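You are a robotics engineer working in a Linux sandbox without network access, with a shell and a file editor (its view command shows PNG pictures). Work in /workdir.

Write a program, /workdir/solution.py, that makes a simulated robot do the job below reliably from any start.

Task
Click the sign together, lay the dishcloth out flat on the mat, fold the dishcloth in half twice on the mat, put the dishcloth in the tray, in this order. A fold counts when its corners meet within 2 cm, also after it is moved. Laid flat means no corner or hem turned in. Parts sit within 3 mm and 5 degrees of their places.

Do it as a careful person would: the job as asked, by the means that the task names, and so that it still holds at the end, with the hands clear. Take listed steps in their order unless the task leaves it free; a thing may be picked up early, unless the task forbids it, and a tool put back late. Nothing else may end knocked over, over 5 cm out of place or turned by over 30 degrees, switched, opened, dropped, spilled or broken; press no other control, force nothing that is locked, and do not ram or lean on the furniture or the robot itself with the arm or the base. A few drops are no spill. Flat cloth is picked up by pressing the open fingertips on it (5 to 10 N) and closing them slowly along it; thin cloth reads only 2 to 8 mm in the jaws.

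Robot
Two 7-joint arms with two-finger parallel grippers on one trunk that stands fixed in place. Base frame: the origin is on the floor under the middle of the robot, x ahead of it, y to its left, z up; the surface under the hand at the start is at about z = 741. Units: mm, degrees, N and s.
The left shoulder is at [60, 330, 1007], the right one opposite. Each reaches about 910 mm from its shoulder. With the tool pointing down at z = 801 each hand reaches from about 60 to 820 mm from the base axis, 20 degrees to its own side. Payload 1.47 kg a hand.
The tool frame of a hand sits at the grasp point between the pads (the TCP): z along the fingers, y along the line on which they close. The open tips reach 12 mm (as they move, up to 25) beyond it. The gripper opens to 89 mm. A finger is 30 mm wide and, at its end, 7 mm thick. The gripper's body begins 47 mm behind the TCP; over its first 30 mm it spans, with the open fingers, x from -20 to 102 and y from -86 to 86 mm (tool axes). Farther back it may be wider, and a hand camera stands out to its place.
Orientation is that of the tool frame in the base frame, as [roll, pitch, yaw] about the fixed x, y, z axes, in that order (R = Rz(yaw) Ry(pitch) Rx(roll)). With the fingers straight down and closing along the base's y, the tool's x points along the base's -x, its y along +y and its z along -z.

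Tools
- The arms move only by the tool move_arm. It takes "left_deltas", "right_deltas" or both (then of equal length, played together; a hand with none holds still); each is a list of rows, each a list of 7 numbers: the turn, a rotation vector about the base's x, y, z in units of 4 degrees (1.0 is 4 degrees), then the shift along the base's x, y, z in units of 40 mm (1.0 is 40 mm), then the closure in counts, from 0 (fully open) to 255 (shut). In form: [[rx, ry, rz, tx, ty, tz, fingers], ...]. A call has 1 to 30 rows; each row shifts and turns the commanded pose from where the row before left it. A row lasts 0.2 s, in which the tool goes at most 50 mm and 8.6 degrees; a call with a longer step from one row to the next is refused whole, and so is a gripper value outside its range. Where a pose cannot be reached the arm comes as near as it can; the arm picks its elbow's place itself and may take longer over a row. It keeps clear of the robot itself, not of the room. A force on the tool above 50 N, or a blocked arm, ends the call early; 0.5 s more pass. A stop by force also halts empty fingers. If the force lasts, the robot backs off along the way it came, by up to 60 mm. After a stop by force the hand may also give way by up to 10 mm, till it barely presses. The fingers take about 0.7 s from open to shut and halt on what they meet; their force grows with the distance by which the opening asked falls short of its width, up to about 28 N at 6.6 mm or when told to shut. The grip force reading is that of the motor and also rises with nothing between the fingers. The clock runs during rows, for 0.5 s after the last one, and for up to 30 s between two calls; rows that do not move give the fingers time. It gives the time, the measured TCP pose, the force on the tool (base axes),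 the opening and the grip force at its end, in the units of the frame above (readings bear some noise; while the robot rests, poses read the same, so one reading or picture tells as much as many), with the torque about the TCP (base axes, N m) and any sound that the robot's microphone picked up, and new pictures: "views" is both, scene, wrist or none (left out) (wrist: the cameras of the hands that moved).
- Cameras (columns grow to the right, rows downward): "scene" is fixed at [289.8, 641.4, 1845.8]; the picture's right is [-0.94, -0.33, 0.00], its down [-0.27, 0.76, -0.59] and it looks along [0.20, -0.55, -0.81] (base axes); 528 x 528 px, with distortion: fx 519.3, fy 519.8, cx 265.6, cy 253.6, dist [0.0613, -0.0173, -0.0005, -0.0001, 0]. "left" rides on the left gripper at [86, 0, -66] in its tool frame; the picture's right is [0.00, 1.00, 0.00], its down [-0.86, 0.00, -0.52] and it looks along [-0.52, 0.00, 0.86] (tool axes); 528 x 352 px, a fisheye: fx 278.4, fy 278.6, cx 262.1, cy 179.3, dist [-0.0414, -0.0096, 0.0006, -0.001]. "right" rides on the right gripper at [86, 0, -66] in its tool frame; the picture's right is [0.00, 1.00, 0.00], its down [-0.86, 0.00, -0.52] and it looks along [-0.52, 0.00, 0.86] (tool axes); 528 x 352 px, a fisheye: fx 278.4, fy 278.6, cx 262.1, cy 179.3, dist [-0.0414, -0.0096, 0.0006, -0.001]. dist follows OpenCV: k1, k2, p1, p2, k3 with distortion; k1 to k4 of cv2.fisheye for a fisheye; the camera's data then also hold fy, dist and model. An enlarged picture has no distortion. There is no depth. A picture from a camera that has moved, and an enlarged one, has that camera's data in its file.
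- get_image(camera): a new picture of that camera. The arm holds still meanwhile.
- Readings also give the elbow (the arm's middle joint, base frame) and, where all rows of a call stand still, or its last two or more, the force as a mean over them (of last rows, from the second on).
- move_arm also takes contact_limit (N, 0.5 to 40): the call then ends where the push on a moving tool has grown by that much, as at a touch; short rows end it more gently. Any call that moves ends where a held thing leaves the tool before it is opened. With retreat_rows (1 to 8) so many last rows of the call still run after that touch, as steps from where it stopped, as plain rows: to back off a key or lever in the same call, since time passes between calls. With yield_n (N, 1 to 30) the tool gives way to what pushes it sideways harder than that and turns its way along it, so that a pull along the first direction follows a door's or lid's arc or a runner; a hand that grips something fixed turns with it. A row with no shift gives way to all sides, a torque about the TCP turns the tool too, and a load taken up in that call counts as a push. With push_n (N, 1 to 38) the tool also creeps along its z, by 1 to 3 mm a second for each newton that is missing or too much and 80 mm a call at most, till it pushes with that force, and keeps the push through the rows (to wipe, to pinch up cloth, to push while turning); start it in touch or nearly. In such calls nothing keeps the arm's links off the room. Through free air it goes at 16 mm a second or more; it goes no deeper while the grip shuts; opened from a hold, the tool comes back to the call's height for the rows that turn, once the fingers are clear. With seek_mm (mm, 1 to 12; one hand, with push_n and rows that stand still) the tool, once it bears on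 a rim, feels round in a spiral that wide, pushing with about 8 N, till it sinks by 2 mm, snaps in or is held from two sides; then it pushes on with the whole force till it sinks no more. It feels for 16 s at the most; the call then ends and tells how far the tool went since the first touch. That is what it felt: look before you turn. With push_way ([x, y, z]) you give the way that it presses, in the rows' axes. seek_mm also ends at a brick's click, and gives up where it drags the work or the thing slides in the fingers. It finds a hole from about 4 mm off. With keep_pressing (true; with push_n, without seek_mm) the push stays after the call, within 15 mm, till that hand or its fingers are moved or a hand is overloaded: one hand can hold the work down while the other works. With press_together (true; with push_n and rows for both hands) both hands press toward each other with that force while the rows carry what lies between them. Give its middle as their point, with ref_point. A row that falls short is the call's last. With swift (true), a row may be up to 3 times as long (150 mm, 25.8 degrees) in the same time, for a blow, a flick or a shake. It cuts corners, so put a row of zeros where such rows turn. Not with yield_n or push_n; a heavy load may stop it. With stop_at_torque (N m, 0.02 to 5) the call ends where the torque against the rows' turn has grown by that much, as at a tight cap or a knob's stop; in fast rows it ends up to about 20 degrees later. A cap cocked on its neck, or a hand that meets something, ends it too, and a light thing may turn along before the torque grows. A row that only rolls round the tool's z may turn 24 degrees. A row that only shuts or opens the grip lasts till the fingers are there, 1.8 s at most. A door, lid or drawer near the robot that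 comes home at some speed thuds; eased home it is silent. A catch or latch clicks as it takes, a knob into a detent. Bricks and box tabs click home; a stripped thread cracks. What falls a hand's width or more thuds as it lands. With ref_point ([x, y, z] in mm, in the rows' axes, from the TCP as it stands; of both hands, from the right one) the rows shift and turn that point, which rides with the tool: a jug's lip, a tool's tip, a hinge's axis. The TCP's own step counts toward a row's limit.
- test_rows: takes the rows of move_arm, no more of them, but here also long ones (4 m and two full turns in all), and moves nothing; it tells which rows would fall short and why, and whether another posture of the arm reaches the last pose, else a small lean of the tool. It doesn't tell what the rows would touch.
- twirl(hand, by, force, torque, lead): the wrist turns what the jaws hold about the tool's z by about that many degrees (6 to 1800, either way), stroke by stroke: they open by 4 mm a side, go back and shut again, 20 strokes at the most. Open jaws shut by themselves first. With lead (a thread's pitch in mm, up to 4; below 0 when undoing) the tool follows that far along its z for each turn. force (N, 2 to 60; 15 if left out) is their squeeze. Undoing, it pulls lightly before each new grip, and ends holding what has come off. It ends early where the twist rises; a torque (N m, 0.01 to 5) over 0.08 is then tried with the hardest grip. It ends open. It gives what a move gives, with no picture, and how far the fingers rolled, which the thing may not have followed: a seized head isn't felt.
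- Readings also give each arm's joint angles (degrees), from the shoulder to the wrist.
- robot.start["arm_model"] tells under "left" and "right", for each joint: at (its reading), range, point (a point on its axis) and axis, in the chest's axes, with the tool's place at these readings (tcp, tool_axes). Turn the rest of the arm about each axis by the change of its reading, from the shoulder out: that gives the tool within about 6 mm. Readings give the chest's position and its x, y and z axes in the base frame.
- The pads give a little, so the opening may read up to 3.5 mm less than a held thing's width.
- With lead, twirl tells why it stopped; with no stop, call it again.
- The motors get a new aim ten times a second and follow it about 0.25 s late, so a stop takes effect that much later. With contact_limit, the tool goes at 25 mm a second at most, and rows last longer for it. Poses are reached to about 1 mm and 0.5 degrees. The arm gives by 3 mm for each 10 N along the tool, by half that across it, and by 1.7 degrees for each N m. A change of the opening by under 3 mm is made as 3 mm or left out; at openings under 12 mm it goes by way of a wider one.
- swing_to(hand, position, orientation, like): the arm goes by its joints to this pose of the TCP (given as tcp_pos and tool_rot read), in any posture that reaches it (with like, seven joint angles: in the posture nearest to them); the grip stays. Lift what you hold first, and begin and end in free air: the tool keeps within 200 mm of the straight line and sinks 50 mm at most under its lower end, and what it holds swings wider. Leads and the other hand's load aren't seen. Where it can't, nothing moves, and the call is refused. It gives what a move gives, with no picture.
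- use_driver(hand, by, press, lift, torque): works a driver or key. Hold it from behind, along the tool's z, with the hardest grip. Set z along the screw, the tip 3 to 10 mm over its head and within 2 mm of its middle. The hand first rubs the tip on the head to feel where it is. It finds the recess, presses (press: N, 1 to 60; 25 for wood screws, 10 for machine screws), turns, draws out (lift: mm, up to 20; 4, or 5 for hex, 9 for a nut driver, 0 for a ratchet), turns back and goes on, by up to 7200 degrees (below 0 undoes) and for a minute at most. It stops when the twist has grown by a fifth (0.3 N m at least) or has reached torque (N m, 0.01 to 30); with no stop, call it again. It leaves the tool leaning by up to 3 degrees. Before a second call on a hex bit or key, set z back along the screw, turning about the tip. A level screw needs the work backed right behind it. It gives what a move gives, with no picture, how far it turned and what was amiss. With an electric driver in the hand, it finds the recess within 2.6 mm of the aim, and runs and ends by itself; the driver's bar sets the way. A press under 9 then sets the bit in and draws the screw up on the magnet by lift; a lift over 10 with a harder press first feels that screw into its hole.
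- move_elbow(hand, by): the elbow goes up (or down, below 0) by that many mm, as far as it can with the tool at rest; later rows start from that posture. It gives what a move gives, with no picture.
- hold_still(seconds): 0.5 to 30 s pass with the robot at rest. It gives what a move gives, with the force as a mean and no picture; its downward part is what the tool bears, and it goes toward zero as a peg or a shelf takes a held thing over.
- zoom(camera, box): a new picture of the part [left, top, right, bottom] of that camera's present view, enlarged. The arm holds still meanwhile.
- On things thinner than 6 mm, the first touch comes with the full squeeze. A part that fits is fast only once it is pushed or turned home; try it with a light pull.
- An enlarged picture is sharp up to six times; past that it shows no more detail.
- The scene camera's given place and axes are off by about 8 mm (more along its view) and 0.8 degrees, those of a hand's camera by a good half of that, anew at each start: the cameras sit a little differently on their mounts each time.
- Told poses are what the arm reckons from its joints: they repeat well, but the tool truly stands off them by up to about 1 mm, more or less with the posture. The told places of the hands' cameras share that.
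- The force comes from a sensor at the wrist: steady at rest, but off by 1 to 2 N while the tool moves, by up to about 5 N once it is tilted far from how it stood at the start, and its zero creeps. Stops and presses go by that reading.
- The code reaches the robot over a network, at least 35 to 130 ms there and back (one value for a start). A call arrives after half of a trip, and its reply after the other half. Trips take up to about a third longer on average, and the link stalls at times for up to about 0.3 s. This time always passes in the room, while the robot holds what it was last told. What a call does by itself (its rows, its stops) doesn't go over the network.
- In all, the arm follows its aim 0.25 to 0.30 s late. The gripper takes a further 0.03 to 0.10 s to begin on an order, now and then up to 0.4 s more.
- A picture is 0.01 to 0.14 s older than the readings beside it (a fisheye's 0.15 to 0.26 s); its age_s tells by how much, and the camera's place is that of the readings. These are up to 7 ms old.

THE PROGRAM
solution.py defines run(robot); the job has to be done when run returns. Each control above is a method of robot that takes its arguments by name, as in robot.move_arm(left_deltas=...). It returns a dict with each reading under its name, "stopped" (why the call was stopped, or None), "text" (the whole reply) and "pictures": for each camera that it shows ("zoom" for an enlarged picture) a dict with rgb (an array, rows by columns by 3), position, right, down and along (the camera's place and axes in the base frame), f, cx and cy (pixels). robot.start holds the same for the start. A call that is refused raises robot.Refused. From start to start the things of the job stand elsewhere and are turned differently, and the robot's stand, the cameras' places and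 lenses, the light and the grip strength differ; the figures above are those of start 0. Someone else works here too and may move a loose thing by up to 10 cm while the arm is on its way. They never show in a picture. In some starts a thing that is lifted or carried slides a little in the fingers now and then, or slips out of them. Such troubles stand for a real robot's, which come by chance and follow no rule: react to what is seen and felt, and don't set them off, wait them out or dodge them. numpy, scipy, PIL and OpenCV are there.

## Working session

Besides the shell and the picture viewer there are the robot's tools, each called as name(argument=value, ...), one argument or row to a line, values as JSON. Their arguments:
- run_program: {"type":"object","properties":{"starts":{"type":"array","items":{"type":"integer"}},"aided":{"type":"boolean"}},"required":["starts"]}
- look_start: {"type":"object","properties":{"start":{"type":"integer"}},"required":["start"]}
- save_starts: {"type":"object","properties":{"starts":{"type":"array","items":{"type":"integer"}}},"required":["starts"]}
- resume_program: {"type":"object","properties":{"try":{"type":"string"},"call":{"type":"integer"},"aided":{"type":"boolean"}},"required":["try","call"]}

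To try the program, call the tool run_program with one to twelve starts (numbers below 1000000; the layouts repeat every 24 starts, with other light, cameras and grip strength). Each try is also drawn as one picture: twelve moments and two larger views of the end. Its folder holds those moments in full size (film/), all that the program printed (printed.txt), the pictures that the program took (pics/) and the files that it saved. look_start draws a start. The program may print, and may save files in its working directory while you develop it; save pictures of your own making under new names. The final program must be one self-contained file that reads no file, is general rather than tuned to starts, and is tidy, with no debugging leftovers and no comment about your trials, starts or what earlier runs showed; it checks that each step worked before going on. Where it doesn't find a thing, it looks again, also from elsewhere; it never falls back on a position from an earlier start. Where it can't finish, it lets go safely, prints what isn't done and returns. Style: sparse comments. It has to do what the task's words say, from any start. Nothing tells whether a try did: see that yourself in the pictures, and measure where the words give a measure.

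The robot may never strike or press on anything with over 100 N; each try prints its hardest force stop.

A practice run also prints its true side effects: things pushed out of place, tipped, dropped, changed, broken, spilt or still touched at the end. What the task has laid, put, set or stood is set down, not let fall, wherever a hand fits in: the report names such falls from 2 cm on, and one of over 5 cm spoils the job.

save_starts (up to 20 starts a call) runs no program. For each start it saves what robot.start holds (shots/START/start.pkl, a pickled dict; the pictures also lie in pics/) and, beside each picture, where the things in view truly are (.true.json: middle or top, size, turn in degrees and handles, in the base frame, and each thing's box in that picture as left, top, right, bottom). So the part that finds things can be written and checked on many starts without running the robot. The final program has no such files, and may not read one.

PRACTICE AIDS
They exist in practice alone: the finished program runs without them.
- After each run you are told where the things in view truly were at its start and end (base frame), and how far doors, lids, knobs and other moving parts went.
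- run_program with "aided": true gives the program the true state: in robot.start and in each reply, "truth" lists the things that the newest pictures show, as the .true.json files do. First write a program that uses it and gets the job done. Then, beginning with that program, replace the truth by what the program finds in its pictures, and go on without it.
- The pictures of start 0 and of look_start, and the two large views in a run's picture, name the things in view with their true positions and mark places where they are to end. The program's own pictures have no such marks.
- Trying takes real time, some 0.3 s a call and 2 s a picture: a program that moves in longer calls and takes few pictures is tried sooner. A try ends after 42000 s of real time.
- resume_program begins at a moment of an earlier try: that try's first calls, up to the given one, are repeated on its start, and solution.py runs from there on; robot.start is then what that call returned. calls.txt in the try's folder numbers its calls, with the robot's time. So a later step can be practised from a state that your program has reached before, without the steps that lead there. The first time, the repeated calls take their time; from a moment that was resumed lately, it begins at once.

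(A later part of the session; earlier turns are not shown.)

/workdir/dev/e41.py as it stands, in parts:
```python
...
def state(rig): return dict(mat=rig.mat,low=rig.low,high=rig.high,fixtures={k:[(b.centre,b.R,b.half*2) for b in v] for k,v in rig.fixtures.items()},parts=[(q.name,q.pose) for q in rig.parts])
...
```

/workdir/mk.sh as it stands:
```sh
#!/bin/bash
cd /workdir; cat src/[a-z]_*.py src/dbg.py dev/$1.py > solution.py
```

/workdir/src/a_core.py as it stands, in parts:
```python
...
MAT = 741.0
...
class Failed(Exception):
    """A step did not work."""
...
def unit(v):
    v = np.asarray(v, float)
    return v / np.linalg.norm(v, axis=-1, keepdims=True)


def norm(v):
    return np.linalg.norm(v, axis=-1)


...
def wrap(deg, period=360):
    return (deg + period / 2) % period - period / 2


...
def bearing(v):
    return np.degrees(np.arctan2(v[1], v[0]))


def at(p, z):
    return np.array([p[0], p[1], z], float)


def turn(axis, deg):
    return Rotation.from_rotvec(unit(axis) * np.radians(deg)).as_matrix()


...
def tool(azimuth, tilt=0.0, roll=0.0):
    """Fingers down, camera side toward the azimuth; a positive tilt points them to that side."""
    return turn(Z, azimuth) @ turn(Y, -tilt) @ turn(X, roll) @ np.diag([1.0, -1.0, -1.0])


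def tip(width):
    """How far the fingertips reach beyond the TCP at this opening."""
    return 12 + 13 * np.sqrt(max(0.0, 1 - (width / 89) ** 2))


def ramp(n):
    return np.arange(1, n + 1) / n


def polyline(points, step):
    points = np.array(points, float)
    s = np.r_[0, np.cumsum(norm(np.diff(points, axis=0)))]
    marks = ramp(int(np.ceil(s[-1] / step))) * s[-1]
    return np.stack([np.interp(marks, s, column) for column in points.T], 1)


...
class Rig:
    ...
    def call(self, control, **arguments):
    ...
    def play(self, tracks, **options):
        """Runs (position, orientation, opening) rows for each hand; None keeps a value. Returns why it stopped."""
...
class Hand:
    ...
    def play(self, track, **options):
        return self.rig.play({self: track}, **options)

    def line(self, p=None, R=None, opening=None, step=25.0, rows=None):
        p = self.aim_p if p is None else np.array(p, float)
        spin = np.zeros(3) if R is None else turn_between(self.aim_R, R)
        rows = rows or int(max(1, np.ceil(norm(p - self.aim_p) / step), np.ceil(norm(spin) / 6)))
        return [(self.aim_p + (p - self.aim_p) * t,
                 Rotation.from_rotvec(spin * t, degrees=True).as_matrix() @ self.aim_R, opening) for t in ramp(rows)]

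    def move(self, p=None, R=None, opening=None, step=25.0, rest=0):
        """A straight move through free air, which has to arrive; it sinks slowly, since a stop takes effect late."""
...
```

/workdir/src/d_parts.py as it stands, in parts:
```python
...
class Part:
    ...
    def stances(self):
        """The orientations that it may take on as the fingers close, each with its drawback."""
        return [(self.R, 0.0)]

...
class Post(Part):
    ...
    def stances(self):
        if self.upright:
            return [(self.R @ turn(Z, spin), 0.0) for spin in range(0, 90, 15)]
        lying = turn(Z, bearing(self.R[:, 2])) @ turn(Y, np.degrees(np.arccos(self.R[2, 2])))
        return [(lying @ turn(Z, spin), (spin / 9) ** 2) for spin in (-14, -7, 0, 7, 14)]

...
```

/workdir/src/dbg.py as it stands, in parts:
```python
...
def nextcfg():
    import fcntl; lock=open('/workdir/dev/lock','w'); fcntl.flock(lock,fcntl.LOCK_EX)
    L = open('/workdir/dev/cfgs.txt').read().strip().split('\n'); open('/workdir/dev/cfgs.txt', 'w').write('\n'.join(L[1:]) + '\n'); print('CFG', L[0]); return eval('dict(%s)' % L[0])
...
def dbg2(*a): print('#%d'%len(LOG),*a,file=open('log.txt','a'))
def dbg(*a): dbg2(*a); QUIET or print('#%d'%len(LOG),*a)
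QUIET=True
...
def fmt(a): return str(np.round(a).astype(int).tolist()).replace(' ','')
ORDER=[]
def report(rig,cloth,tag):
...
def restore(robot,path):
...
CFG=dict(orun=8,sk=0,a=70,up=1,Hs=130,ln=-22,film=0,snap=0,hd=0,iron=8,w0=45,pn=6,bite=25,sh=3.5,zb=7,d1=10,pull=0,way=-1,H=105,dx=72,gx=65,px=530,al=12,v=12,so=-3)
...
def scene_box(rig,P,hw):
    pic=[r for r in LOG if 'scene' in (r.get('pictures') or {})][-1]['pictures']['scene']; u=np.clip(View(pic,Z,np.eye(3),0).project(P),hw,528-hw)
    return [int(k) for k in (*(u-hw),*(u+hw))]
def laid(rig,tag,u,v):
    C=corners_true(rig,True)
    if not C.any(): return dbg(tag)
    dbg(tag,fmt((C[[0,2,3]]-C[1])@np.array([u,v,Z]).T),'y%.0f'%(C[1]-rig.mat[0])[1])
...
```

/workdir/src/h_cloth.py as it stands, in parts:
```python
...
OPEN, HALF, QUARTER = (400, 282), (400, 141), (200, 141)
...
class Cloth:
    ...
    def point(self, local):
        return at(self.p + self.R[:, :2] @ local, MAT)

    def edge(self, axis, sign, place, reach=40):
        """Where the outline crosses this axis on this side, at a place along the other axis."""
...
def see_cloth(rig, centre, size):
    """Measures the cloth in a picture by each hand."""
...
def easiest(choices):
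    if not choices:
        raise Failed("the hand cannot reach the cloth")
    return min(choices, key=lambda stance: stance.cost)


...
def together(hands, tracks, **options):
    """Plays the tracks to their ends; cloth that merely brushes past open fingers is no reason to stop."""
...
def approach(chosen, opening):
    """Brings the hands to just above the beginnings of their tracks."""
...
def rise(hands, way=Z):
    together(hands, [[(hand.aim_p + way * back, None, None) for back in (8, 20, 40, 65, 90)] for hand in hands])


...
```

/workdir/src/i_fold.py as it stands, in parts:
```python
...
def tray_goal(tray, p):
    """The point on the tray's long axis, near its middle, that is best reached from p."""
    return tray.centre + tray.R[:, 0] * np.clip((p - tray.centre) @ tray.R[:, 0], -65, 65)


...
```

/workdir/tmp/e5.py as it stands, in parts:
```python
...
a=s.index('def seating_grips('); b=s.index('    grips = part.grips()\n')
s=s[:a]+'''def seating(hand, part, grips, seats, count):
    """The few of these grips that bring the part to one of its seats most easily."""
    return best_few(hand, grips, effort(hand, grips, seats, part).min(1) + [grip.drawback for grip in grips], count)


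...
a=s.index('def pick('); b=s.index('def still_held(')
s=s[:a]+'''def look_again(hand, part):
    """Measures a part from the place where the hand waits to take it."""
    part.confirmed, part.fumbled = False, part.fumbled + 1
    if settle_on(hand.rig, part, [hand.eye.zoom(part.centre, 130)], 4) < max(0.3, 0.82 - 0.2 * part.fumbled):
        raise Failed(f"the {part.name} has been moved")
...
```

```bash
cd /workdir; cat src/dbg.py; cat dev/e69.py; grep -n "^class Hand" -A120 src/a_core.py | head -220; grep -n "^def together" -A45 src/*.py | cut -d- -f3-; grep -n "scoop\| s \[" runs/198_start72/log.txt runs/198_start80/log.txt runs/198_start94/log.txt runs/198_start82/log.txt
```

```text
# ======== development only
import pickle, time
np.set_printoptions(precision=2, suppress=True, linewidth=200)
LOG = []; CAP=1300; VERBOSE=False
_call = Rig.call
def _logged(self, control, **a):
    if len(LOG)>CAP: raise Hopeless("call cap")
    r = _call(self, control, **a); LOG.append(r)
    if r.get('stopped') and 'contact_limit' not in a and 'left the tool' not in r['stopped']:
        dbg2('STOP', r['stopped'][:150], *[(s[0], r[s+'_tcp_pos'], r[s+'_tool_rot'], r[s+'_ft_force'], r[s+'_wrist_torque'], np.round(r[s+'_joint angles']).tolist()) for s in ('left','right')])
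    return r
Rig.call = _logged
def show(h, tag=''):
    r = h.rig.reading; s = h.side
    extra = ' / '.join(l for l in r['text'].split('\n') if l and not l.startswith(('left_', 'right_', 'chest', 'time', 'left joints', 'right joints')))
    print(tag, '#%d' % len(LOG), 't', r['time'], s[0], r[s + '_tcp_pos'], r[s + '_tool_rot'], 'F', r[s + '_ft_force'], 'T', r[s + '_wrist_torque'], 'w', r[s + '_gripper_width'], 'q', np.round(r[s + '_joint angles']).astype(int).tolist(), extra)
def truth(rig, name, say=True):
    for r in LOG[::-1] + [rig.robot.start]:
        t = [t for t in r.get('truth') or [] if t['name'] == name]
        if t:
            if say: print('  T', name, [(k.get('centre', k.get('top')), k.get('yaw'), k.get('tilt'), k.get('foot_top_z')) for k in t])
            return t
def dzoom(h, P, size):
    p, R = h.p, h.R
    Q = np.array([[0, 1, 0], [-.8567, 0, -.5158], [-.5158, 0, .8567]]) @ (R.T @ (P - p) - [86, 0, -66])
    r = np.hypot(Q[0], Q[1]) + 1e-9; th = np.arctan2(r, Q[2]); d = th * (1 - .0414 * th ** 2)
    u = 278 * d * Q[:2] / r + [264, 176]; hw = min(174, size / 2 / norm(Q) * 278); u = np.clip(u, hw, [528 - hw, 352 - hw])
    return h.rig.call('zoom', camera=h.side, box=[int(u[0] - hw), int(u[1] - hw), int(u[0] + hw), int(u[1] + hw)])['pictures']['zoom']
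def dlook(P, yaw, elev, dist):
    R = tool(yaw, 90 - elev + 31)
    return np.array(P) - R @ [-.5158, 0, .8567] * dist - R @ [86, 0, -66], R
def nextcfg():
    import fcntl; lock=open('/workdir/dev/lock','w'); fcntl.flock(lock,fcntl.LOCK_EX)
    L = open('/workdir/dev/cfgs.txt').read().strip().split('\n'); open('/workdir/dev/cfgs.txt', 'w').write('\n'.join(L[1:]) + '\n'); print('CFG', L[0]); return eval('dict(%s)' % L[0])
def true_part(t):
    cls={'sign foot':Foot,'sign post':Post,'card frame':Frame,'offer card':Card,'header clip':Clip}[t['name']]
    R=turn(Z,t['yaw'])
    if cls is Post and t['tilt']>45: R=R@turn(Y,90)
    if cls is Card: R=R@turn(X,-t['tilt'])
    q=cls(np.zeros(3),R); q.place(np.array(t['centre'],float)-R[:,2]*q.height/2,R)
    if cls in (Foot,Frame) and q.p[2]<745: q.place(at(q.p,TABLE),R)
    return q
def true_scene(rig,T):
    M=np.array(T['mat'][0]['top']); F=at(M+[225,100,0],740)
    rig.parts=[Foot(F,turn(Z,-90))]+[true_part(t) for n in ('sign post','card frame','offer card','header clip') for t in T[n]]
    c=T['offer card'][0]; rig.fixtures['block']=[Box(at(np.array(c['centre'])-heading(c['yaw']+90)*1.5,TABLE+10),turn(Z,c['yaw']),(76,28,20))]
    t=T['show tray'][0]; rig.tray=Box(at(t['top'],772),turn(Z,t['yaw']+90),(412,280,64)); rig.fixtures['tray']=walls(rig.tray)
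    t=T['leaflet'][0] if 'leaflet' in T else dict(centre=F+[185,30,0],yaw=-90)
    c=np.array(t['centre'],float); R=turn(Z,t['yaw'])
    rig.fixtures['leaflet']=[Box(at(c,873)+R@[0,s*46,0],R@turn(X,s*19),(420,10,282)) for s in (1,-1)]
    return M
_measure=measure; SHOTS=[]; KEEP=False; KEEP_HUNT=True; MUTE=None
def measure(rig,part,views,*a,**k):
    p0,R0=part.centre,part.R; before=part.pose; s=_measure(rig,part,views,*a,**k)
    if KEEP: pickle.dump(dict(name=part.name,before=before,after=part.pose,held=bool(part.holder),a=a,k=k,screens=[(b.centre,b.R,b.half*2) for b in screens(rig,part)],views=[({**v.picture,'rgb':cv2.imencode('.png',v.picture['rgb'])[1]},v.p,v.R,v.width,v.mount) for v in views]),open('m%03d.pkl'%len(SHOTS),'wb'))
    if MUTE is not None: MUTE.append(s)
    else: (dbg if s<.62 or norm(part.centre-p0)>3.5 else dbg2)('  meas m%d'%len(SHOTS),part.name,'sup %.2f'%s,part.centre.round(1),'d',(part.centre-p0).round(1),turn_between(R0,part.R).round(1))
    for v in views:
        im=(255*(v.rgb/255)**.7).astype(np.uint8); pts=np.vstack([outline(v,placed(m.look()[0],*m.pose),screens(rig,m),2)[0] for m in rig.parts if m.stands_on(part)])
        for u in v.project(pts): cv2.circle(im,tuple((u*8).round().astype(int).tolist()),11,(0,255,0),-1,shift=3)
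        cv2.putText(im,'%d %s %.2f'%(len(LOG),part.name,s),(5,30),0,1,(255,0,255),2); cv2.imwrite('m%03d.jpg'%len(SHOTS),im[...,::-1]); SHOTS.append(0)
    return s
def all_truth(rig):
    T={}
    for r in [rig.robot.start]+LOG:
        for t in r.get('truth') or []: T.setdefault(t['name'],{})[tuple(np.round(np.array(t.get('centre',t.get('top')))/30)) if 'post' in t['name'] else 0]=t
    return {k:list(v.values()) for k,v in T.items()}

def dbg2(*a): print('#%d'%len(LOG),*a,file=open('log.txt','a'))
def dbg(*a): dbg2(*a); QUIET or print('#%d'%len(LOG),*a)
QUIET=True
def _failed(self,*a):
    import traceback; dbg2('FAILED',*a,'<',' '.join(f.name for f in traceback.extract_stack()[-2:-7:-1])); Exception.__init__(self,*a)
Failed.__init__=_failed
_rec=recognise
def recognise(rig,part,eye):
    global MUTE
    MUTE=[]; ok=_rec(rig,part,eye); (dbg2 if ok else dbg)(' rec m%d'%len(SHOTS),part.name,ok,np.round(MUTE,2),part.centre.round()); MUTE=None
    return ok
def corners_true(rig,fresh=False):
    if fresh: rig.call('get_image',camera='scene')
    t=truth(rig,'dishcloth',False)
    return np.array(t[0]['own_corners'])[ORDER or [0,1,2,3]] if t else np.zeros((4,3))
def spread(C): return max(norm(a-c) for a in C for c in C)
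def fmt(a): return str(np.round(a).astype(int).tolist()).replace(' ','')
ORDER=[]
def report(rig,cloth,tag):
    C=corners_true(rig,True); M=rig.mat[0]; head='%s m%.2f a%.2f yaw %.0f'%(tag,cloth.match,cloth.area/cloth.size.prod(),cloth.yaw)
    if not C.any(): return dbg(head)
    dbg2(tag,fmt(C-M))
    if tag in ('open','cover'):
        C0=np.array(truth(rig,'dishcloth',False)[0]['own_corners']); ORDER[:]=[int(((C0-C0.mean(0))@d).argmax()) for d in ((-1,-1,0),(-1,1,0),(1,1,0),(1,-1,0))]
        err=max(min(norm(c[:2]-k[:2]) for k in cloth.corners) for c in C)
        return dbg(head,'at',fmt((cloth.p-M)[:2]),'warp %.0f err %.0f'%(cloth.warp,err),'w',fmt(cloth.widths))
    v=cloth.R[:,0]*np.sign(cloth.R[1,0]); u=np.cross(v,Z)*CFG['way']
    if tag=='strip': dbg('shear',fmt([(cloth.edge(0,s,45,15)-cloth.edge(0,s,-45,15))*141/90 for s in (1,-1)]))
    if tag=='strip': return dbg(head,'B-T left,right',fmt((C[0]-C[1])@np.array([u,v]).T),fmt((C[3]-C[2])@np.array([u,v]).T))
    dbg(head,fmt((C[[0,2,3]]-C[1])@np.array([u,v,Z]).T),'SPREAD %.0f'%spread(C))
def hung(rig,tag,u):
    C=corners_true(rig,True); w=[float(h.width) for h in rig.hands if h.opening==0]
    if not C.any(): return dbg(tag,w)
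    if spread(C)>200: return dbg(tag,fmt((C[0]-C[1])@np.array([u,-Z]).T),fmt((C[3]-C[2])@np.array([u,-Z]).T),w)
    u=u*np.sign((truth(rig,'dishcloth',False)[0]['centre']-C.mean(0))@u); dbg(tag,fmt((C[[0,2,3]]-C[1])@np.array([u,-Z]).T),'S%.0f'%spread(C),w)
def recall(robot):
    p=[t for t in robot.start['truth'] if t['name']=='dishcloth'][0]['centre']
    for n in range(24):
        for f in __import__('glob').glob('/workdir/shots/%d/pics/*.true.json'%n):
            j=__import__('json').load(open(f)); j=j if isinstance(j,list) else next(v for v in j.values() if isinstance(v,list))
            if any(t['name']=='dishcloth' and norm(np.subtract(t['centre'],p))<2.5 for t in j):
                rig=restore(robot,sorted(__import__('glob').glob('/workdir/states/%d.pkl'%(72+n)))[0]); fake_sign(rig); rig.layout=72+n; return rig
def keep(rig,name='state.pkl'):
    pickle.dump(dict(tray=(rig.tray.centre,rig.tray.R,rig.tray.half*2),mat=rig.mat,low=rig.low,high=rig.high,fixtures={k:[(b.centre,b.R,b.half*2) for b in v] for k,v in rig.fixtures.items()},parts=[(q.name,q.pose) for q in rig.parts],mounts=[h.eye.mount for h in rig.hands],offsets=[h.offsets for h in rig.hands],marks=[h.eye.landmark for h in rig.hands]),open(name,'wb'))
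def restore(robot,path):
    st=pickle.load(open(path,'rb')); rig=Rig(robot); rig.mat,rig.low,rig.high=st['mat'],st['low'],st['high']
    rig.fixtures={k:[Box(*b) for b in v] for k,v in st['fixtures'].items()}
    if len(rig.fixtures['tray'])==1: rig.tray=rig.fixtures['tray'][0]
    else: rig.tray=Box(*st['tray'])
    rig.fixtures['tray']=walls(rig.tray)
    rig.parts=[{'foot':Foot,'post':Post,'frame':Frame,'card':Card,'clip':Clip}[n](*pose) for n,pose in st['parts']]
    for h,m in zip(rig.hands,st['mounts']): h.eye.mount,h.eye.landmark=m,at(rig.parts[0].p,TABLE)
    for h,o,k in zip(rig.hands,st.get('offsets',()),st.get('marks',())): h.offsets,h.eye.landmark=o,k; h.aim_p,h.aim_R=h.p,h.R
    return rig
def fake_sign(rig):
    f=rig.all(Foot)[0]; rig.fixtures['sign']=[Box(f.p+Z*85,f.R,(96,22,170))]
CFG=dict(orun=8,sk=0,a=70,up=1,Hs=130,ln=-22,film=0,snap=0,hd=0,iron=8,w0=45,pn=6,bite=25,sh=3.5,zb=7,d1=10,pull=0,way=-1,H=105,dx=72,gx=65,px=530,al=12,v=12,so=-3)
def peek(rig,tag,zoom=None):
    C=corners_true(rig,True); dbg(tag,fmt(C-rig.mat[0]),'spread %.0f'%spread(C) if spread(C)<100 else '')
    return C
def shot(rig,tag):
    if not CFG['pics']: return
    peek(rig,tag); pic=LOG[-1]['pictures']['scene']; v=View(pic,Z,np.eye(3),0); u=v.project(at(rig.mat[0],800)); u=np.clip(u,110,418)
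    rig.call('zoom',camera='scene',box=[int(k) for k in (*(u-110),*(u+110))])
def trace(rig,tag,way,second):
    if second or not CFG['trace']: return
    C=corners_true(rig,True); a,b=rig.left.p,rig.right.p; u=unit(at(a-b,0)); d=(C-(a+b)/2)@u
    dbg2(tag,'hem %.1f'%d.mean(),fmt(d)); CFG.setdefault('hems',[]).append(round(d.mean(),1))
def scene_box(rig,P,hw):
    pic=[r for r in LOG if 'scene' in (r.get('pictures') or {})][-1]['pictures']['scene']; u=np.clip(View(pic,Z,np.eye(3),0).project(P),hw,528-hw)
    return [int(k) for k in (*(u-hw),*(u+hw))]
def laid(rig,tag,u,v):
    C=corners_true(rig,True)
    if not C.any(): return dbg(tag)
    dbg(tag,fmt((C[[0,2,3]]-C[1])@np.array([u,v,Z]).T),'y%.0f'%(C[1]-rig.mat[0])[1])
def QUIETLY(f,*a):
    global QUIET
    q,QUIET=QUIET,True; f(*a); QUIET=q
def sign_report(rig):
    T=rig.call('get_image',camera='scene').get('truth') or []
    f=[t for t in T if t['name']=='sign foot']
    if f: dbg('SIGN',*[t['name'].split()[-1]+fmt(np.subtract(t['centre'],at(f[0]['centre'],0))) for t in T if t['name'] in ('sign post','card frame','offer card','header clip')])
def where(rig,tag):
    C=corners_true(rig,True); dbg2(tag,fmt(C),fmt(rig.right.p),'%.0f'%bearing(rig.right.R[:,1]),fmt(rig.right.force))
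    if CFG.get('st'): rig.call('get_image',camera='right')
def run(robot):
    global QUIET; c=CFG; QUIET=True
    rig=recall(robot); keep(rig); rig.left_to_do=collections.defaultdict(int,{"putting the cloth in the tray":0})
    line=[l for l in open('/workdir/dev/cfgs.txt') if l.startswith(('%d '%rig.layout,'* '))][0].split(' ',1)[1].strip(); dbg2('CFG',line)
    c.update(eval('dict(%s)'%line))
    try: do_cloth(rig)
    except (Failed,Hopeless) as why: print('FAILED',why); peek(rig,'end')
274:class Hand:
275-    """An arm with its gripper; its poses allow for the offsets by which the joints' zeros are wrong."""
276-
277-    def __init__(self, rig, side):
278-        self.rig, self.side = rig, side
279-        self.sign = 1 if side == "left" else -1
280-        self.chain, self.offsets = Chain(rig.robot.start, side), np.zeros(7)
281-        self.aim_p, self.aim_R = self.p, self.R
282-        self.opening = 0.0 if self.read("finger_force") > 10 else float(self.width)
283-        self.held, self.squeezed = None, 0.0
284-        self.eye = Eye(self)
285-
286-    def read(self, name):
287-        return np.array(self.rig.reading[f"{self.side}_{name}"], float)
288-
289-    def leverage(self, point):
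290-        """The shifts of a point on the hand, and the turns, that a degree more in each joint makes."""
291-        points, axes = (v[0] for v in self.chain.forward(self.q[None])[2:])
292-        return np.array([np.radians(np.cross(axes, point - points)), axes])
293-
294-    @property
295-    def p(self):
296-        told = self.read("tcp_pos")
297-        return told + self.offsets @ self.leverage(told)[0]
298-
299-    @property
300-    def R(self):
301-        told = Rotation.from_euler("xyz", self.read("tool_rot"), degrees=True)
302-        return (Rotation.from_rotvec(self.offsets @ self.leverage(0)[1], degrees=True) * told).as_matrix()
303-
304-    q = property(lambda self: self.read("joint angles") + self.offsets)
305-    width = property(lambda self: self.read("gripper_width"))
306-    force = property(lambda self: self.read("ft_force"))
307-    torque = property(lambda self: self.read("wrist_torque"))
308-    other = property(lambda self: self.rig.right if self.sign > 0 else self.rig.left)
309-
310-    def outward(self, p):
311-        return bearing(p - self.chain.shoulder)
312-
313-    def row(self, p, R, opening):
314-        p = self.aim_p if p is None else np.array(p, float)
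315-        R = self.aim_R if R is None else R
316-        self.opening = self.opening if opening is None else float(opening)
317-        row = [*turn_between(self.aim_R, R) / 4, *(p - self.aim_p) / 40, np.clip(255 * (1 - self.opening / 89), 0, 255)]
318-        self.aim_p, self.aim_R = p, R
319-        return [float(v) for v in row]
320-
321-    def play(self, track, **options):
322-        return self.rig.play({self: track}, **options)
323-
324-    def line(self, p=None, R=None, opening=None, step=25.0, rows=None):
325-        p = self.aim_p if p is None else np.array(p, float)
326-        spin = np.zeros(3) if R is None else turn_between(self.aim_R, R)
327-        rows = rows or int(max(1, np.ceil(norm(p - self.aim_p) / step), np.ceil(norm(spin) / 6)))
328-        return [(self.aim_p + (p - self.aim_p) * t,
329-                 Rotation.from_rotvec(spin * t, degrees=True).as_matrix() @ self.aim_R, opening) for t in ramp(rows)]
330-
331-    def move(self, p=None, R=None, opening=None, step=25.0, rest=0):
332-        """A straight move through free air, which has to arrive; it sinks slowly, since a stop takes effect late."""
333-        p, R = self.aim_p if p is None else p, self.aim_R if R is None else R
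334-        step = min(step, 8 / max(0.01, -unit(p - self.aim_p + 1e-9)[2]))
335-        for _ in range(2):
336-            stopped = self.play(self.line(p, R, opening, step) + [(None, None, None)] * rest)
337-            if stopped:
338-                break
339-            if norm(self.p - p) < 3 and norm(turn_between(self.R, R)) < 2:
340-                return
341-            self.aim_p, self.aim_R = self.p, self.R
342-        raise Failed(f"the {self.side} hand did not arrive: {stopped or 'out of reach'}")
343-
344-    def grip(self, opening):
345-        if opening != self.opening:
346-            self.play([(None, None, opening)] + [(None, None, None)] * (2 if opening == 0 else 0))
347-
348-    def shape(self, p, R, opening):
349-        balls = np.vstack([hand_shape(round(float(opening))), *([self.held.balls()] if self.held else [])])
350-        centres = np.einsum("nij,kj->nki", np.reshape(R, (-1, 3, 3)), balls[:, :3]) + np.reshape(p, (-1, 1, 3))
351-        return np.concatenate([centres, np.broadcast_to(balls[:, 3:], (*centres.shape[:2], 1))], 2)
352-
353-    def body(self, q, opening):
354-        p, R = self.chain.forward(q)[:2]
355-        return np.concatenate([self.shape(p, R, opening), self.chain.links(q)], 1)
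356-
357-    def room(self, q, opening, ignore=(), alone=False):
358-        """Least gap to the room and, unless that is going to make way, to the other arm in each posture."""
359-        mine = self.body(q, opening)
360-        if alone:
361-            return self.rig.clearance(mine, ignore)
362-        theirs = self.other.body(self.other.q[None], self.other.width)[0]
363-        large, theirs = mine[:, mine[0, :, 3] > 10], theirs[theirs[:, 3] > 10]
364-        apart = norm(large[:, :, None, :3] - theirs[:, :3]) - large[:, :, None, 3] - theirs[:, 3]
365-        return np.minimum(self.rig.clearance(mine, ignore), apart.min((1, 2)) - 30)
366-
367-    def routes(self, goal):
368-        """Ways to the goal in joint space: straight, with the arm raised, with the base turning apart, and by detours."""
369-        start, base = self.q, np.arange(7) == 0
370-        ups = [np.array([0, -lift, 0, fold, 0, 0, 0.0]) for lift, fold in ((12, 0), (20, 15), (32, 20), (45, 35))]
371-        detours = (start + goal) / 2 + np.random.default_rng(0).normal(size=(80, 7)) * np.linspace(12, 40, 80)[:, None]
372-        vias = [[start + up, goal + up] for up in ups] + [[via] for via in (np.where(base, start, goal), np.where(base, goal, start), *detours)]
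373-        return [[start, goal]] + [[start, *np.clip(via, *(self.chain.limits + [6, -6]).T), goal] for via in vias]
374-
375-    def route(self, goal):
376-        """The first way that keeps well clear, or else the clearest."""
377-        ends, best = self.room(np.array([self.q, goal]), self.width).min(), (-np.inf, None)
378-        for i, via in enumerate(self.routes(goal)):
379-            gap = self.room(polyline(via, 4), self.width).min()
380-            if gap > best[0]:
381-                best = gap, via
382-            if best[0] > min(30 if i < 4 else 15, ends - 2):
383-                break
384-        if best[0] < min(6, ends - 2):
385-            dbg2('route', self.q.round(), goal.round(), self.other.q.round(), best[0], ends)  #dbg
386-            raise Failed(f"no clear way for the {self.side} arm")
387-        return best[1]
388-
389-    def swing(self, q):
390-        """Goes to a posture along the joints' straight line, in parts that the robot takes as given."""
391-        start = self.q
392-        p = self.chain.forward(start + (q - start) * np.linspace(0, 1, 13)[:, None])[0]
393-        bulge = norm(p - np.linspace(p[0], p[-1], 13)).max()
394-        if bulge > 120 or p[:, 2].min() < min(p[0, 2], p[-1, 2]) - 30:
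src/h_cloth.py:138:def together(hands, tracks, **options):
    """Plays the tracks to their ends; cloth that merely brushes past open fingers is no reason to stop."""
    rig = hands[0].rig
    while tracks[0]:
        stopped = rig.play(dict(zip(hands, tracks)), **options)
        if stopped and ("left the tool" not in stopped or all(track[0][2] is None and hand.opening == 0
                                                              for hand, track in zip(hands, tracks))):
            raise Failed(stopped)
        tracks = [track[max(1, rig.rows_played - 2 * bool(stopped)):] for track in tracks]


def approach(chosen, opening):
    """Brings the hands to just above the beginnings of their tracks."""
    hands = [stance.hand for stance in chosen]
    order = sorted(chosen, key=lambda stance: stance.hand.sign * stance.track[0][0][1])
    order[0].hand.other.park()
    for stance in order:
        p, R = stance.track[0]
        stance.hand.grip(opening)
        stance.hand.go(p + lead(R) * 60, R, stance.posture)
    together(hands, [[(stance.track[0][0] + lead(stance.track[0][1]) * back, None, None) for back in (40, 22, 10, 5, 5)] for stance in chosen])
    return hands


def rise(hands, way=Z):
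    together(hands, [[(hand.aim_p + way * back, None, None) for back in (8, 20, 40, 65, 90)] for hand in hands])


def pressings(hand, way, places):
    """Stances for pressing on one of these places of the cloth (along, across, drawback) as it goes its way."""
    tracks, drawbacks = [], []
    for (along, across, drawback), spin, tilt in itertools.product(places, range(0, 360, 45), (0, 22)):
        tips = [at(pose, MAT) + turn(Z, pose[2]) @ (along, across, 0) for pose in way]
        tools = [tool(pose[2] + spin, tilt) for pose in way]
        if min(p[0] for p in tips) > hand.rig.low[0] + 36:
            tracks.append([(p - R[:, 2] * tip(45) + Z * 15 * sin(tilt), R) for p, R in zip(tips, tools)])
            drawbacks.append(drawback + tilt / 3)
    return stances(hand, tracks, 45, np.array(drawbacks)) if tracks else []


def slide(chosen, opening=45):
    """Draws what lies under the fingertips along."""
    hands = approach(chosen, opening)
    press = dict(push_n=6, push_way=DOWN)
    together(hands, [[(None, None, None)] * 5 for _ in hands], **press)
    together(hands, [[(at(p, stance.hand.aim_p[2]), R, None) for p, R in stance.track] for stance in chosen], **press)
runs/198_start72/log.txt:23:#96 scoop 7.5 6.8
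runs/198_start72/log.txt:36:#157 scoop 8.5 4.1
runs/198_start72/log.txt:37:#158 s [[14,-7,0],[2,-5,2],[-6,-9,10]] y200
runs/198_start80/log.txt:26:#97 scoop 8.0 6.4
runs/198_start80/log.txt:39:#163 scoop 6.8 2.4
runs/198_start80/log.txt:40:#165 FAILED not all layers of the cloth were taken < scoop put_away into_tray persist do_cloth
runs/198_start80/log.txt:48:#219 scoop 3.2 2.4
runs/198_start80/log.txt:49:#221 FAILED not all layers of the cloth were taken < scoop put_away into_tray persist do_cloth
runs/198_start80/log.txt:57:#275 scoop 4.4 4.0
runs/198_start80/log.txt:58:#276 s [[2,-8,-1],[-3,-5,2],[-11,-15,8]] y195
runs/198_start94/log.txt:20:#74 scoop 7.4 3.9
runs/198_start94/log.txt:33:#140 scoop 4.3 3.9
runs/198_start94/log.txt:34:#141 s [[0,-4,-2],[11,2,1],[7,-4,7]] y174
runs/198_start82/log.txt:21:#73 scoop 8.4 6.0
runs/198_start82/log.txt:34:#137 scoop 4.5 3.6
runs/198_start82/log.txt:35:#138 s [[-1,-4,-1],[-1,3,2],[-4,-1,12]] y184
```

```bash
cd /workdir
cat > dev/v82.py <<'E'
def scoop2(stance, outward, bite, thickness):
    rig=stance.hand.rig; c=CFG
    T=lambda tag: c.get('tr') and laid(rig,tag,np.cross(outward,Z),-outward)
    hand, opening, R, axis = stance.hand, bite + 8, stance.track[0][1], np.cross(outward, Z)
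    roll, push = np.degrees(thickness / (opening + 7)), c.get('push',11)
    approach([stance], opening)
    hand.play(hand.line(R=turn(axis, -roll) @ R) + [(None, None, None)] * 3)
    force, torque = hand.force, hand.torque
    for _ in range(5):
        together([hand], [[(None, turn(axis, -roll) @ R, None)] * 6], push_n=push)
        load = hand.force - force
        miss = c.get('lev',0.08) * (opening + 7) - (1000 * (hand.torque - torque) @ axis - tip(opening) * load @ outward) / max(load[2], 3)
        dbg2('miss %.1f roll %.2f' % (miss, roll), hand.p, load)  #dbg
        if abs(miss) < 4:
            break
        roll += np.clip(miss, -20, 20) * push / 220
    start = hand.aim_p; T('pressed')
    inner=lambda: (hand.p+hand.R[:,2]*tip(hand.width)-outward*hand.width/2)@outward
    i0=inner()
    sweep = [(start - outward * (opening / 2+c.get('lead',0)) * t, turn(axis, -roll - c.get('rl',2.2) * t) @ R, opening * (1 - t)) for t in ramp(c.get('ns',10))]
    together([hand], [sweep + [(None, None, 0)] * 6], push_n=push); di=inner()-i0; T('swept')
    low = hand.aim_p
    w = float(hand.width); F=(hand.force-force)@outward
    together([hand], [hand.line(low + Z * 30 - outward * c.get('bk',3), R, step=8) + [(None, None, None)] * 2])
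    dbg('scoop', w, float(hand.width),'finger %.1f F %.1f'%(di,F))  #dbg
    if not 2.65 < hand.width < 20:
        together([hand], [hand.line(low + Z * 10, step=8) + [(low + Z * 10 + outward * w / 2, None, w) for w in range(14, 85, 14)]])
        rise([hand])
        raise Failed("not all layers of the cloth were taken")
def ways_over(tray, p, outward):
    across = tray.R[:, 1]; c=CFG
    goal = tray_goal(tray, p)
    ahead, length = unit(at(goal - p, 0)), norm(at(goal - p, 0))
    rim = length - 137 / abs(ahead @ across)
    way = polyline([(0, 30), (max(5, rim - 130), 35), (max(10, rim - 50), c['H']), (rim + 130, c['H']), (length + 75, 40), (length + 72, 24)], c['v'])
    for spin, lean in itertools.product((90, -90), (36, 28, 20, 12)):
        R, axis, twist = tool(bearing(outward) + spin), np.cross(Z, ahead), wrap(bearing(ahead) - bearing(outward))+c.get('ct',0)
        track = []
        leans = np.r_[c['ln'] * np.minimum(1, np.arange(1, len(way) - 1) / 7), (lean - c['ln']) * ramp(14) + c['ln']]
        for i, ((s, z), leaning) in enumerate(zip([*way, *way[-1:].repeat(12, 0)], leans)):
            now = turn(ahead,c.get('cr',0)*min(1,(i+1)/10,max(0,(len(way)-i)/8))) @ turn(axis, leaning) @ turn(Z, twist * min(1, (i + 1) / 10)) @ R
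            track.append((at(p, MAT) + ahead * s + Z * z - now[:, 2] * tip(0), now))
        parted = track[-1][0] + turn(axis, lean) @ -ahead * 14
        leaving = [(parted + ahead * 35 * t + Z * 60 * t * t, now) for t in ramp(8)]
        yield [(p, R), *track, *leaving], (45 - lean) / 3
def put_away(rig, quarter, bite):
    hand, outward = rig.right, -quarter.R[:, 0]; c=CFG
    p = quarter.point(np.array([quarter.edge(0, -1, c['so'], 25), c['so']])) - outward * (bite / 2 - 4) + Z * (tip(bite + 8) + 2)
    tracks, drawbacks = zip(*ways_over(rig.tray, p - outward * (bite / 2 + 7) + Z * 30, outward))
    stance = easiest(stances(hand, [[(p, track[0][1]), *track] for track in tracks], 34, np.array(drawbacks), 24))
    dbg2('way', stance.cost.round(1), stance.track[-1][1][:, 2], 'heading %.0f' % bearing(stance.track[-9][0] - p))  #dbg
    dbg2('camera',fmt(stance.track[0][1][:,0]))
    scoop2(stance, outward, bite, 3.4)
    rows = [(p, R, None) for p, R in stance.track[2:]]
    laid(rig, 's', np.cross(outward, Z), -outward)  #dbg
    k=c.get('tr') or 999
    for i in range(0,len(rows)-8,k):
        together([hand], [rows[:-8][i:i+k]])
        if c.get('tr'):
            laid(rig,'r%d z%.0f'%(i+k,hand.p[2]-765), np.cross(outward, Z), -outward); rig.call('zoom',camera='scene',box=scene_box(rig,hand.p-outward*60-Z*40,62))
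    laid(rig, 'c', np.cross(outward, Z), -outward)  #dbg
    up = hand.aim_R[:, 1] * np.sign(hand.aim_R[2, 1])
    together([hand], [[(hand.aim_p + up * (w - 6) / 2, None, w) for w in (14, 22, 34, 34)] + rows[-8:]])
    rise([hand])
    hand.move(at(rig.tray.centre, 960), tool(bearing(hand.aim_R[:, 0])))
E
cat dev/v82.py > dev/e82.py; cat >> dev/e82.py <<'E'
def run(robot):
    global QUIET
    CFG.update(nextcfg()); name=CFG['t']; n=int(name.split('start')[1])
    if 'arm_model' not in robot.start:
        robot.start['arm_model']=pickle.load(open('/workdir/shots/%d/start.pkl'%(n%24),'rb'))['arm_model']
    for s in ('left','right'): robot.start.setdefault('pictures',{}).update(robot.get_image(camera=s)['pictures'])
    robot.start.update({k:v for k,v in robot.hold_still(seconds=.5).items() if k!='pictures'})
    rig=restore(robot,'/workdir/runs/%s/state.pkl'%name); ORDER[:]=[3,2,1,0]
    quarter=see_cloth(rig,rig.mat[0]+Y*90,QUARTER); QUIET=False; report(rig,quarter,'quarter')
    try: put_away(rig,quarter,CFG['bite'])
    except Failed as why: return print(why)
    report(rig,quarter,'tray')
E
echo "t='198_start77',tr=5" > dev/cfgs.txt; ./mk.sh e82; sed -n 118,128p runs/198_start77/calls.txt
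```

```text
118 220.3 s swing_to
119 221.7 s hold_still
120 221.8 s get_image
121 224.6 s swing_to
122 226.0 s move_arm
123 228.6 s swing_to
124 230.5 s swing_to
125 231.8 s hold_still
126 231.9 s get_image
127 232.8 s get_image
128 235.0 s move_arm
```

resume_program(
  try="198_start77",
  call=127,
  aided=true,
)

```text
start 77: the program ran to its end; ended at 299 s after 71 calls; force stops 0; side effects: none; picture: runs/205_start77/film.png
truly, at the start (base frame, mm): card frame middle [683.0, -55.0, 768.0], turned -178.0 degrees; offer card middle [697.0, 162.0, 778.0], turned -103.0 degrees; header clip middle [634.0, 251.0, 755.0], turned 95.0 degrees; sign post middle [738.0, -223.0, 749.0], turned 125.0 degrees; sign post middle [677.0, -166.0, 749.0], turned -86.0 degrees; dishcloth middle [400.0, 307.0, 739.0], its own corners [[221.0, 406.0, 675.0], [227.0, 132.0, 738.0], [622.0, 213.0, 741.0], [561.0, 488.0, 741.0]], 100% lying open; mat top [440.0, -50.0, 741.0], turned -90.0 degrees; show tray top [524.0, -487.0, 744.0], turned -81.0 degrees; sign foot middle [665.0, 50.0, 752.0], turned -90.0 degrees; card block middle [696.0, 162.0, 750.0], turned -103.0 degrees; tray middle [524.0, -487.0, 771.0], turned -81.0 degrees
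truly, at the end (base frame, mm): card frame middle [683.0, -55.0, 768.0], turned -178.0 degrees; offer card middle [697.0, 162.0, 778.0], turned -103.0 degrees; header clip middle [634.0, 251.0, 755.0], turned 95.0 degrees; sign post middle [738.0, -223.0, 749.0], turned 125.0 degrees; sign post middle [677.0, -166.0, 749.0], turned -86.0 degrees; dishcloth middle [510.0, -487.0, 749.0], its own corners [[567.0, -389.0, 756.0], [552.0, -381.0, 752.0], [548.0, -374.0, 754.0], [551.0, -380.0, 745.0]], 29% lying open; mat top [440.0, -50.0, 741.0], turned -90.0 degrees; show tray top [524.0, -487.0, 744.0], turned -81.0 degrees; tray middle [524.0, -487.0, 771.0], turned -81.0 degrees; stock carton middle [870.0, -570.0, 795.0], turned -90.0 degrees
CFG t='198_start77',tr=5
#13 quarter m0.95 a1.01 yaw 104 [[1,-4,-2],[-1,-1,1],[0,-2,8]] SPREAD 10
#19 pressed [[1,-5,-2],[0,-2,1],[1,-3,8]] y188
#21 swept [[0,-5,-2],[-1,-1,1],[-3,-6,8]] y193
#22 scoop 3.1 2.7 finger -1.1 F 2.3
#23 s [[0,-5,-2],[-1,-5,1],[-5,-13,8]] y194
#25 r5 z25 [[0,-4,-2],[-1,-8,1],[-6,-14,8]] y136
#28 r10 z26 [[0,-4,-2],[-1,-8,1],[-5,-14,8]] y76
#31 r15 z28 [[0,-5,-2],[-1,-8,1],[-6,-14,8]] y18
#34 r20 z63 [[1,-5,-2],[0,-8,1],[-5,-15,8]] y-46
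#37 r25 z98 [[1,-5,-2],[0,-8,1],[-5,-15,9]] y-123
#40 r30 z98 [[0,-5,-2],[0,-8,1],[-5,-14,9]] y-175
#43 r35 z98 [[1,-5,-2],[0,-7,1],[-11,-13,0]] y-228
#46 r40 z96 [[0,0,-9],[-1,-8,-4],[-13,-16,-13]] y-306
#49 r45 z60 [[-2,-6,-9],[-1,-7,-3],[-14,-18,-3]] y-323
#52 r50 z19 [[-2,-6,-10],[-1,-7,-2],[-15,-18,1]] y-326
#55 r55 z19 [[-1,-7,-9],[-2,-8,-2],[-16,-19,2]] y-326
#58 r60 z19 [[-1,-7,-9],[-2,-8,-2],[-16,-19,2]] y-326
#61 r65 z19 [[-1,-7,-9],[-2,-8,-2],[-16,-19,2]] y-326
#63 c [[-1,-7,-9],[-2,-8,-2],[-16,-19,2]] y-326
#68 tray m0.95 a1.01 yaw 104 [[-1,-7,-9],[-2,-8,-2],[-15,-19,2]] SPREAD 24
```

```bash
cd /workdir; python3 - <<'E'
import glob,cv2,numpy as np
F=sorted(glob.glob('runs/205_start77/pics/*zoom*.png')); print(len(F))
F=F[-13:][3:11]
I=[cv2.resize(cv2.imread(f),(380,380)) for f in F]
cv2.imwrite('tmp/a.png',np.vstack([np.hstack(I[:4]),np.hstack(I[4:])]))
E
```

```text
13
```

View /workdir/tmp/a.png

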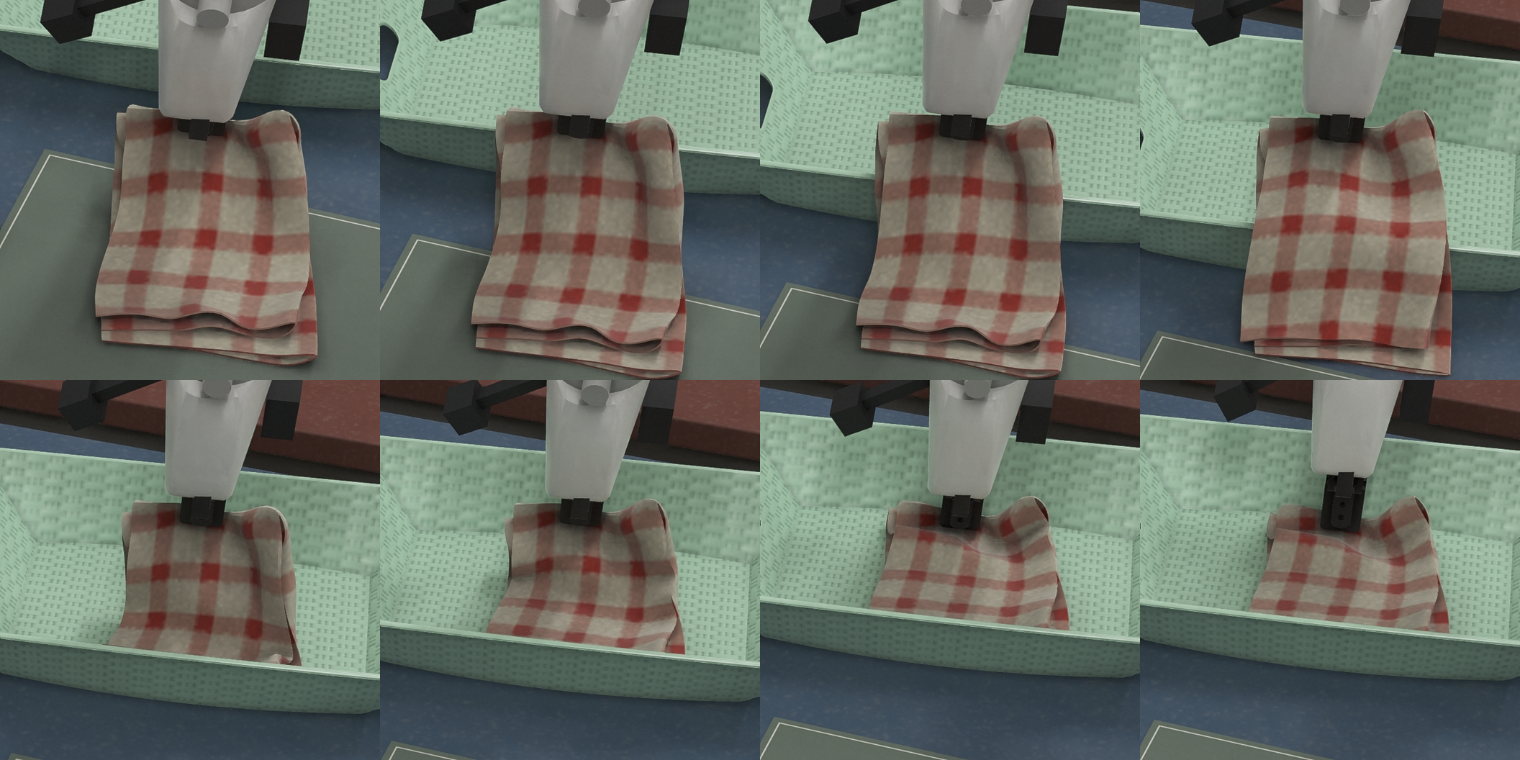

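```bash
cd /workdir; cat > dev/cfgs.txt <<'E'
t='198_start77',lead=5
t='198_start77',so=-16
t='198_start77',ct=10
t='198_start77',rl=-1
E
```

```text
(no output)
```

resume_program(
  try="198_start77",
  call=127,
  aided=true,
)

```text
start 77: the program ran to its end; ended at 293 s after 33 calls; force stops 0; side effects: none; picture: runs/206_start77/film.png
truly, at the start (base frame, mm): card frame middle [683.0, -55.0, 768.0], turned -178.0 degrees; offer card middle [697.0, 162.0, 778.0], turned -103.0 degrees; header clip middle [634.0, 251.0, 755.0], turned 95.0 degrees; sign post middle [738.0, -223.0, 749.0], turned 125.0 degrees; sign post middle [677.0, -166.0, 749.0], turned -86.0 degrees; dishcloth middle [400.0, 307.0, 739.0], its own corners [[221.0, 406.0, 675.0], [227.0, 132.0, 738.0], [622.0, 213.0, 741.0], [561.0, 488.0, 741.0]], 100% lying open; mat top [440.0, -50.0, 741.0], turned -90.0 degrees; show tray top [524.0, -487.0, 744.0], turned -81.0 degrees; sign foot middle [665.0, 50.0, 752.0], turned -90.0 degrees; card block middle [696.0, 162.0, 750.0], turned -103.0 degrees; tray middle [524.0, -487.0, 771.0], turned -81.0 degrees
truly, at the end (base frame, mm): card frame middle [683.0, -55.0, 768.0], turned -178.0 degrees; offer card middle [697.0, 162.0, 778.0], turned -103.0 degrees; header clip middle [634.0, 251.0, 755.0], turned 95.0 degrees; sign post middle [738.0, -223.0, 749.0], turned 125.0 degrees; sign post middle [677.0, -166.0, 749.0], turned -86.0 degrees; dishcloth middle [519.0, -486.0, 750.0], its own corners [[574.0, -387.0, 757.0], [570.0, -384.0, 749.0], [568.0, -379.0, 747.0], [570.0, -385.0, 745.0]], 27% lying open; mat top [440.0, -50.0, 741.0], turned -90.0 degrees; show tray top [524.0, -487.0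, 744.0], turned -81.0 degrees; tray middle [524.0, -487.0, 771.0], turned -81.0 degrees; stock carton middle [870.0, -570.0, 795.0], turned -90.0 degrees
CFG t='198_start77',lead=5
#13 quarter m0.96 a1.01 yaw 104 [[1,-4,-2],[-1,-1,1],[0,-2,8]] SPREAD 10
#20 scoop 6.5 2.7 finger -8.4 F 2.2
#21 s [[0,-5,-2],[-2,-5,1],[-5,-9,8]] y197
#25 c [[0,-6,-2],[-1,-5,2],[-5,-10,11]] y-331
#30 tray m0.96 a1.01 yaw 104 [[0,-6,-2],[-1,-5,2],[-4,-9,10]] SPREAD 14
```

resume_program(
  try="198_start77",
  call=127,
  aided=true,
)

```text
start 77: the program ran to its end; ended at 279 s after 28 calls; force stops 0; side effects: none; picture: runs/207_start77/film.png
truly, at the start (base frame, mm): card frame middle [683.0, -55.0, 768.0], turned -178.0 degrees; offer card middle [697.0, 162.0, 778.0], turned -103.0 degrees; header clip middle [634.0, 251.0, 755.0], turned 95.0 degrees; sign post middle [738.0, -223.0, 749.0], turned 125.0 degrees; sign post middle [677.0, -166.0, 749.0], turned -86.0 degrees; dishcloth middle [400.0, 307.0, 739.0], its own corners [[221.0, 406.0, 675.0], [227.0, 132.0, 738.0], [622.0, 213.0, 741.0], [561.0, 488.0, 741.0]], 100% lying open; mat top [440.0, -50.0, 741.0], turned -90.0 degrees; show tray top [524.0, -487.0, 744.0], turned -81.0 degrees; sign foot middle [665.0, 50.0, 752.0], turned -90.0 degrees; card block middle [696.0, 162.0, 750.0], turned -103.0 degrees; tray middle [524.0, -487.0, 771.0], turned -81.0 degrees
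truly, at the end (base frame, mm): card frame middle [683.0, -55.0, 768.0], turned -178.0 degrees; offer card middle [697.0, 162.0, 778.0], turned -103.0 degrees; header clip middle [634.0, 251.0, 755.0], turned 95.0 degrees; sign post middle [738.0, -223.0, 749.0], turned 125.0 degrees; sign post middle [677.0, -166.0, 749.0], turned -86.0 degrees; dishcloth middle [431.0, 37.0, 746.0], its own corners [[478.0, 137.0, 752.0], [467.0, 146.0, 745.0], [464.0, 150.0, 744.0], [465.0, 146.0, 742.0]], 27% lying open; mat top [440.0, -50.0, 741.0], turned -90.0 degrees; show tray top [524.0, -487.0, 744.0], turned -81.0 degrees; sign foot middle [665.0, 50.0, 752.0], turned -90.0 degrees; card block middle [696.0, 162.0, 750.0], turned -103.0 degrees; leaflet middle [855.0, 56.0, 873.0], turned -92.0 degrees; tray middle [524.0, -487.0, 771.0], turned -81.0 degrees
CFG t='198_start77',so=-16
#13 quarter m0.96 a1.01 yaw 104 [[1,-4,-2],[-1,-1,1],[0,-2,8]] SPREAD 10
#23 scoop 2.7 2.4 finger -0.4 F 2.4
not all layers of the cloth were taken
```

resume_program(
  try="198_start77",
  call=127,
  aided=true,
)

```text
start 77: the program ran to its end; ended at 291 s after 33 calls; force stops 0; side effects: none; picture: runs/208_start77/film.png
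truly, at the start (base frame, mm): card frame middle [683.0, -55.0, 768.0], turned -178.0 degrees; offer card middle [697.0, 162.0, 778.0], turned -103.0 degrees; header clip middle [634.0, 251.0, 755.0], turned 95.0 degrees; sign post middle [738.0, -223.0, 749.0], turned 125.0 degrees; sign post middle [677.0, -166.0, 749.0], turned -86.0 degrees; dishcloth middle [400.0, 307.0, 739.0], its own corners [[221.0, 406.0, 675.0], [227.0, 132.0, 738.0], [622.0, 213.0, 741.0], [561.0, 488.0, 741.0]], 100% lying open; mat top [440.0, -50.0, 741.0], turned -90.0 degrees; show tray top [524.0, -487.0, 744.0], turned -81.0 degrees; sign foot middle [665.0, 50.0, 752.0], turned -90.0 degrees; card block middle [696.0, 162.0, 750.0], turned -103.0 degrees; tray middle [524.0, -487.0, 771.0], turned -81.0 degrees
truly, at the end (base frame, mm): card frame middle [683.0, -55.0, 768.0], turned -178.0 degrees; offer card middle [697.0, 162.0, 778.0], turned -103.0 degrees; header clip middle [634.0, 251.0, 755.0], turned 95.0 degrees; sign post middle [738.0, -223.0, 749.0], turned 125.0 degrees; sign post middle [677.0, -166.0, 749.0], turned -86.0 degrees; dishcloth middle [507.0, -490.0, 750.0], its own corners [[545.0, -384.0, 756.0], [541.0, -382.0, 752.0], [539.0, -377.0, 751.0], [542.0, -381.0, 745.0]], 27% lying open; mat top [440.0, -50.0, 741.0], turned -90.0 degrees; show tray top [524.0, -487.0, 744.0], turned -81.0 degrees; tray middle [524.0, -487.0, 771.0], turned -81.0 degrees; stock carton middle [870.0, -570.0, 795.0], turned -90.0 degrees
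CFG t='198_start77',ct=10
#13 quarter m0.96 a1.02 yaw 104 [[1,-4,-2],[-1,-1,1],[0,-2,8]] SPREAD 10
#20 scoop 6.8 3.7 finger -3.2 F 2.3
#21 s [[1,-5,-2],[-1,-5,1],[-3,-10,8]] y194
#25 c [[-2,-5,-6],[-1,-5,1],[-4,-8,5]] y-329
#30 tray m0.96 a1.02 yaw 104 [[-2,-5,-6],[-1,-5,1],[-4,-8,5]] SPREAD 12
```

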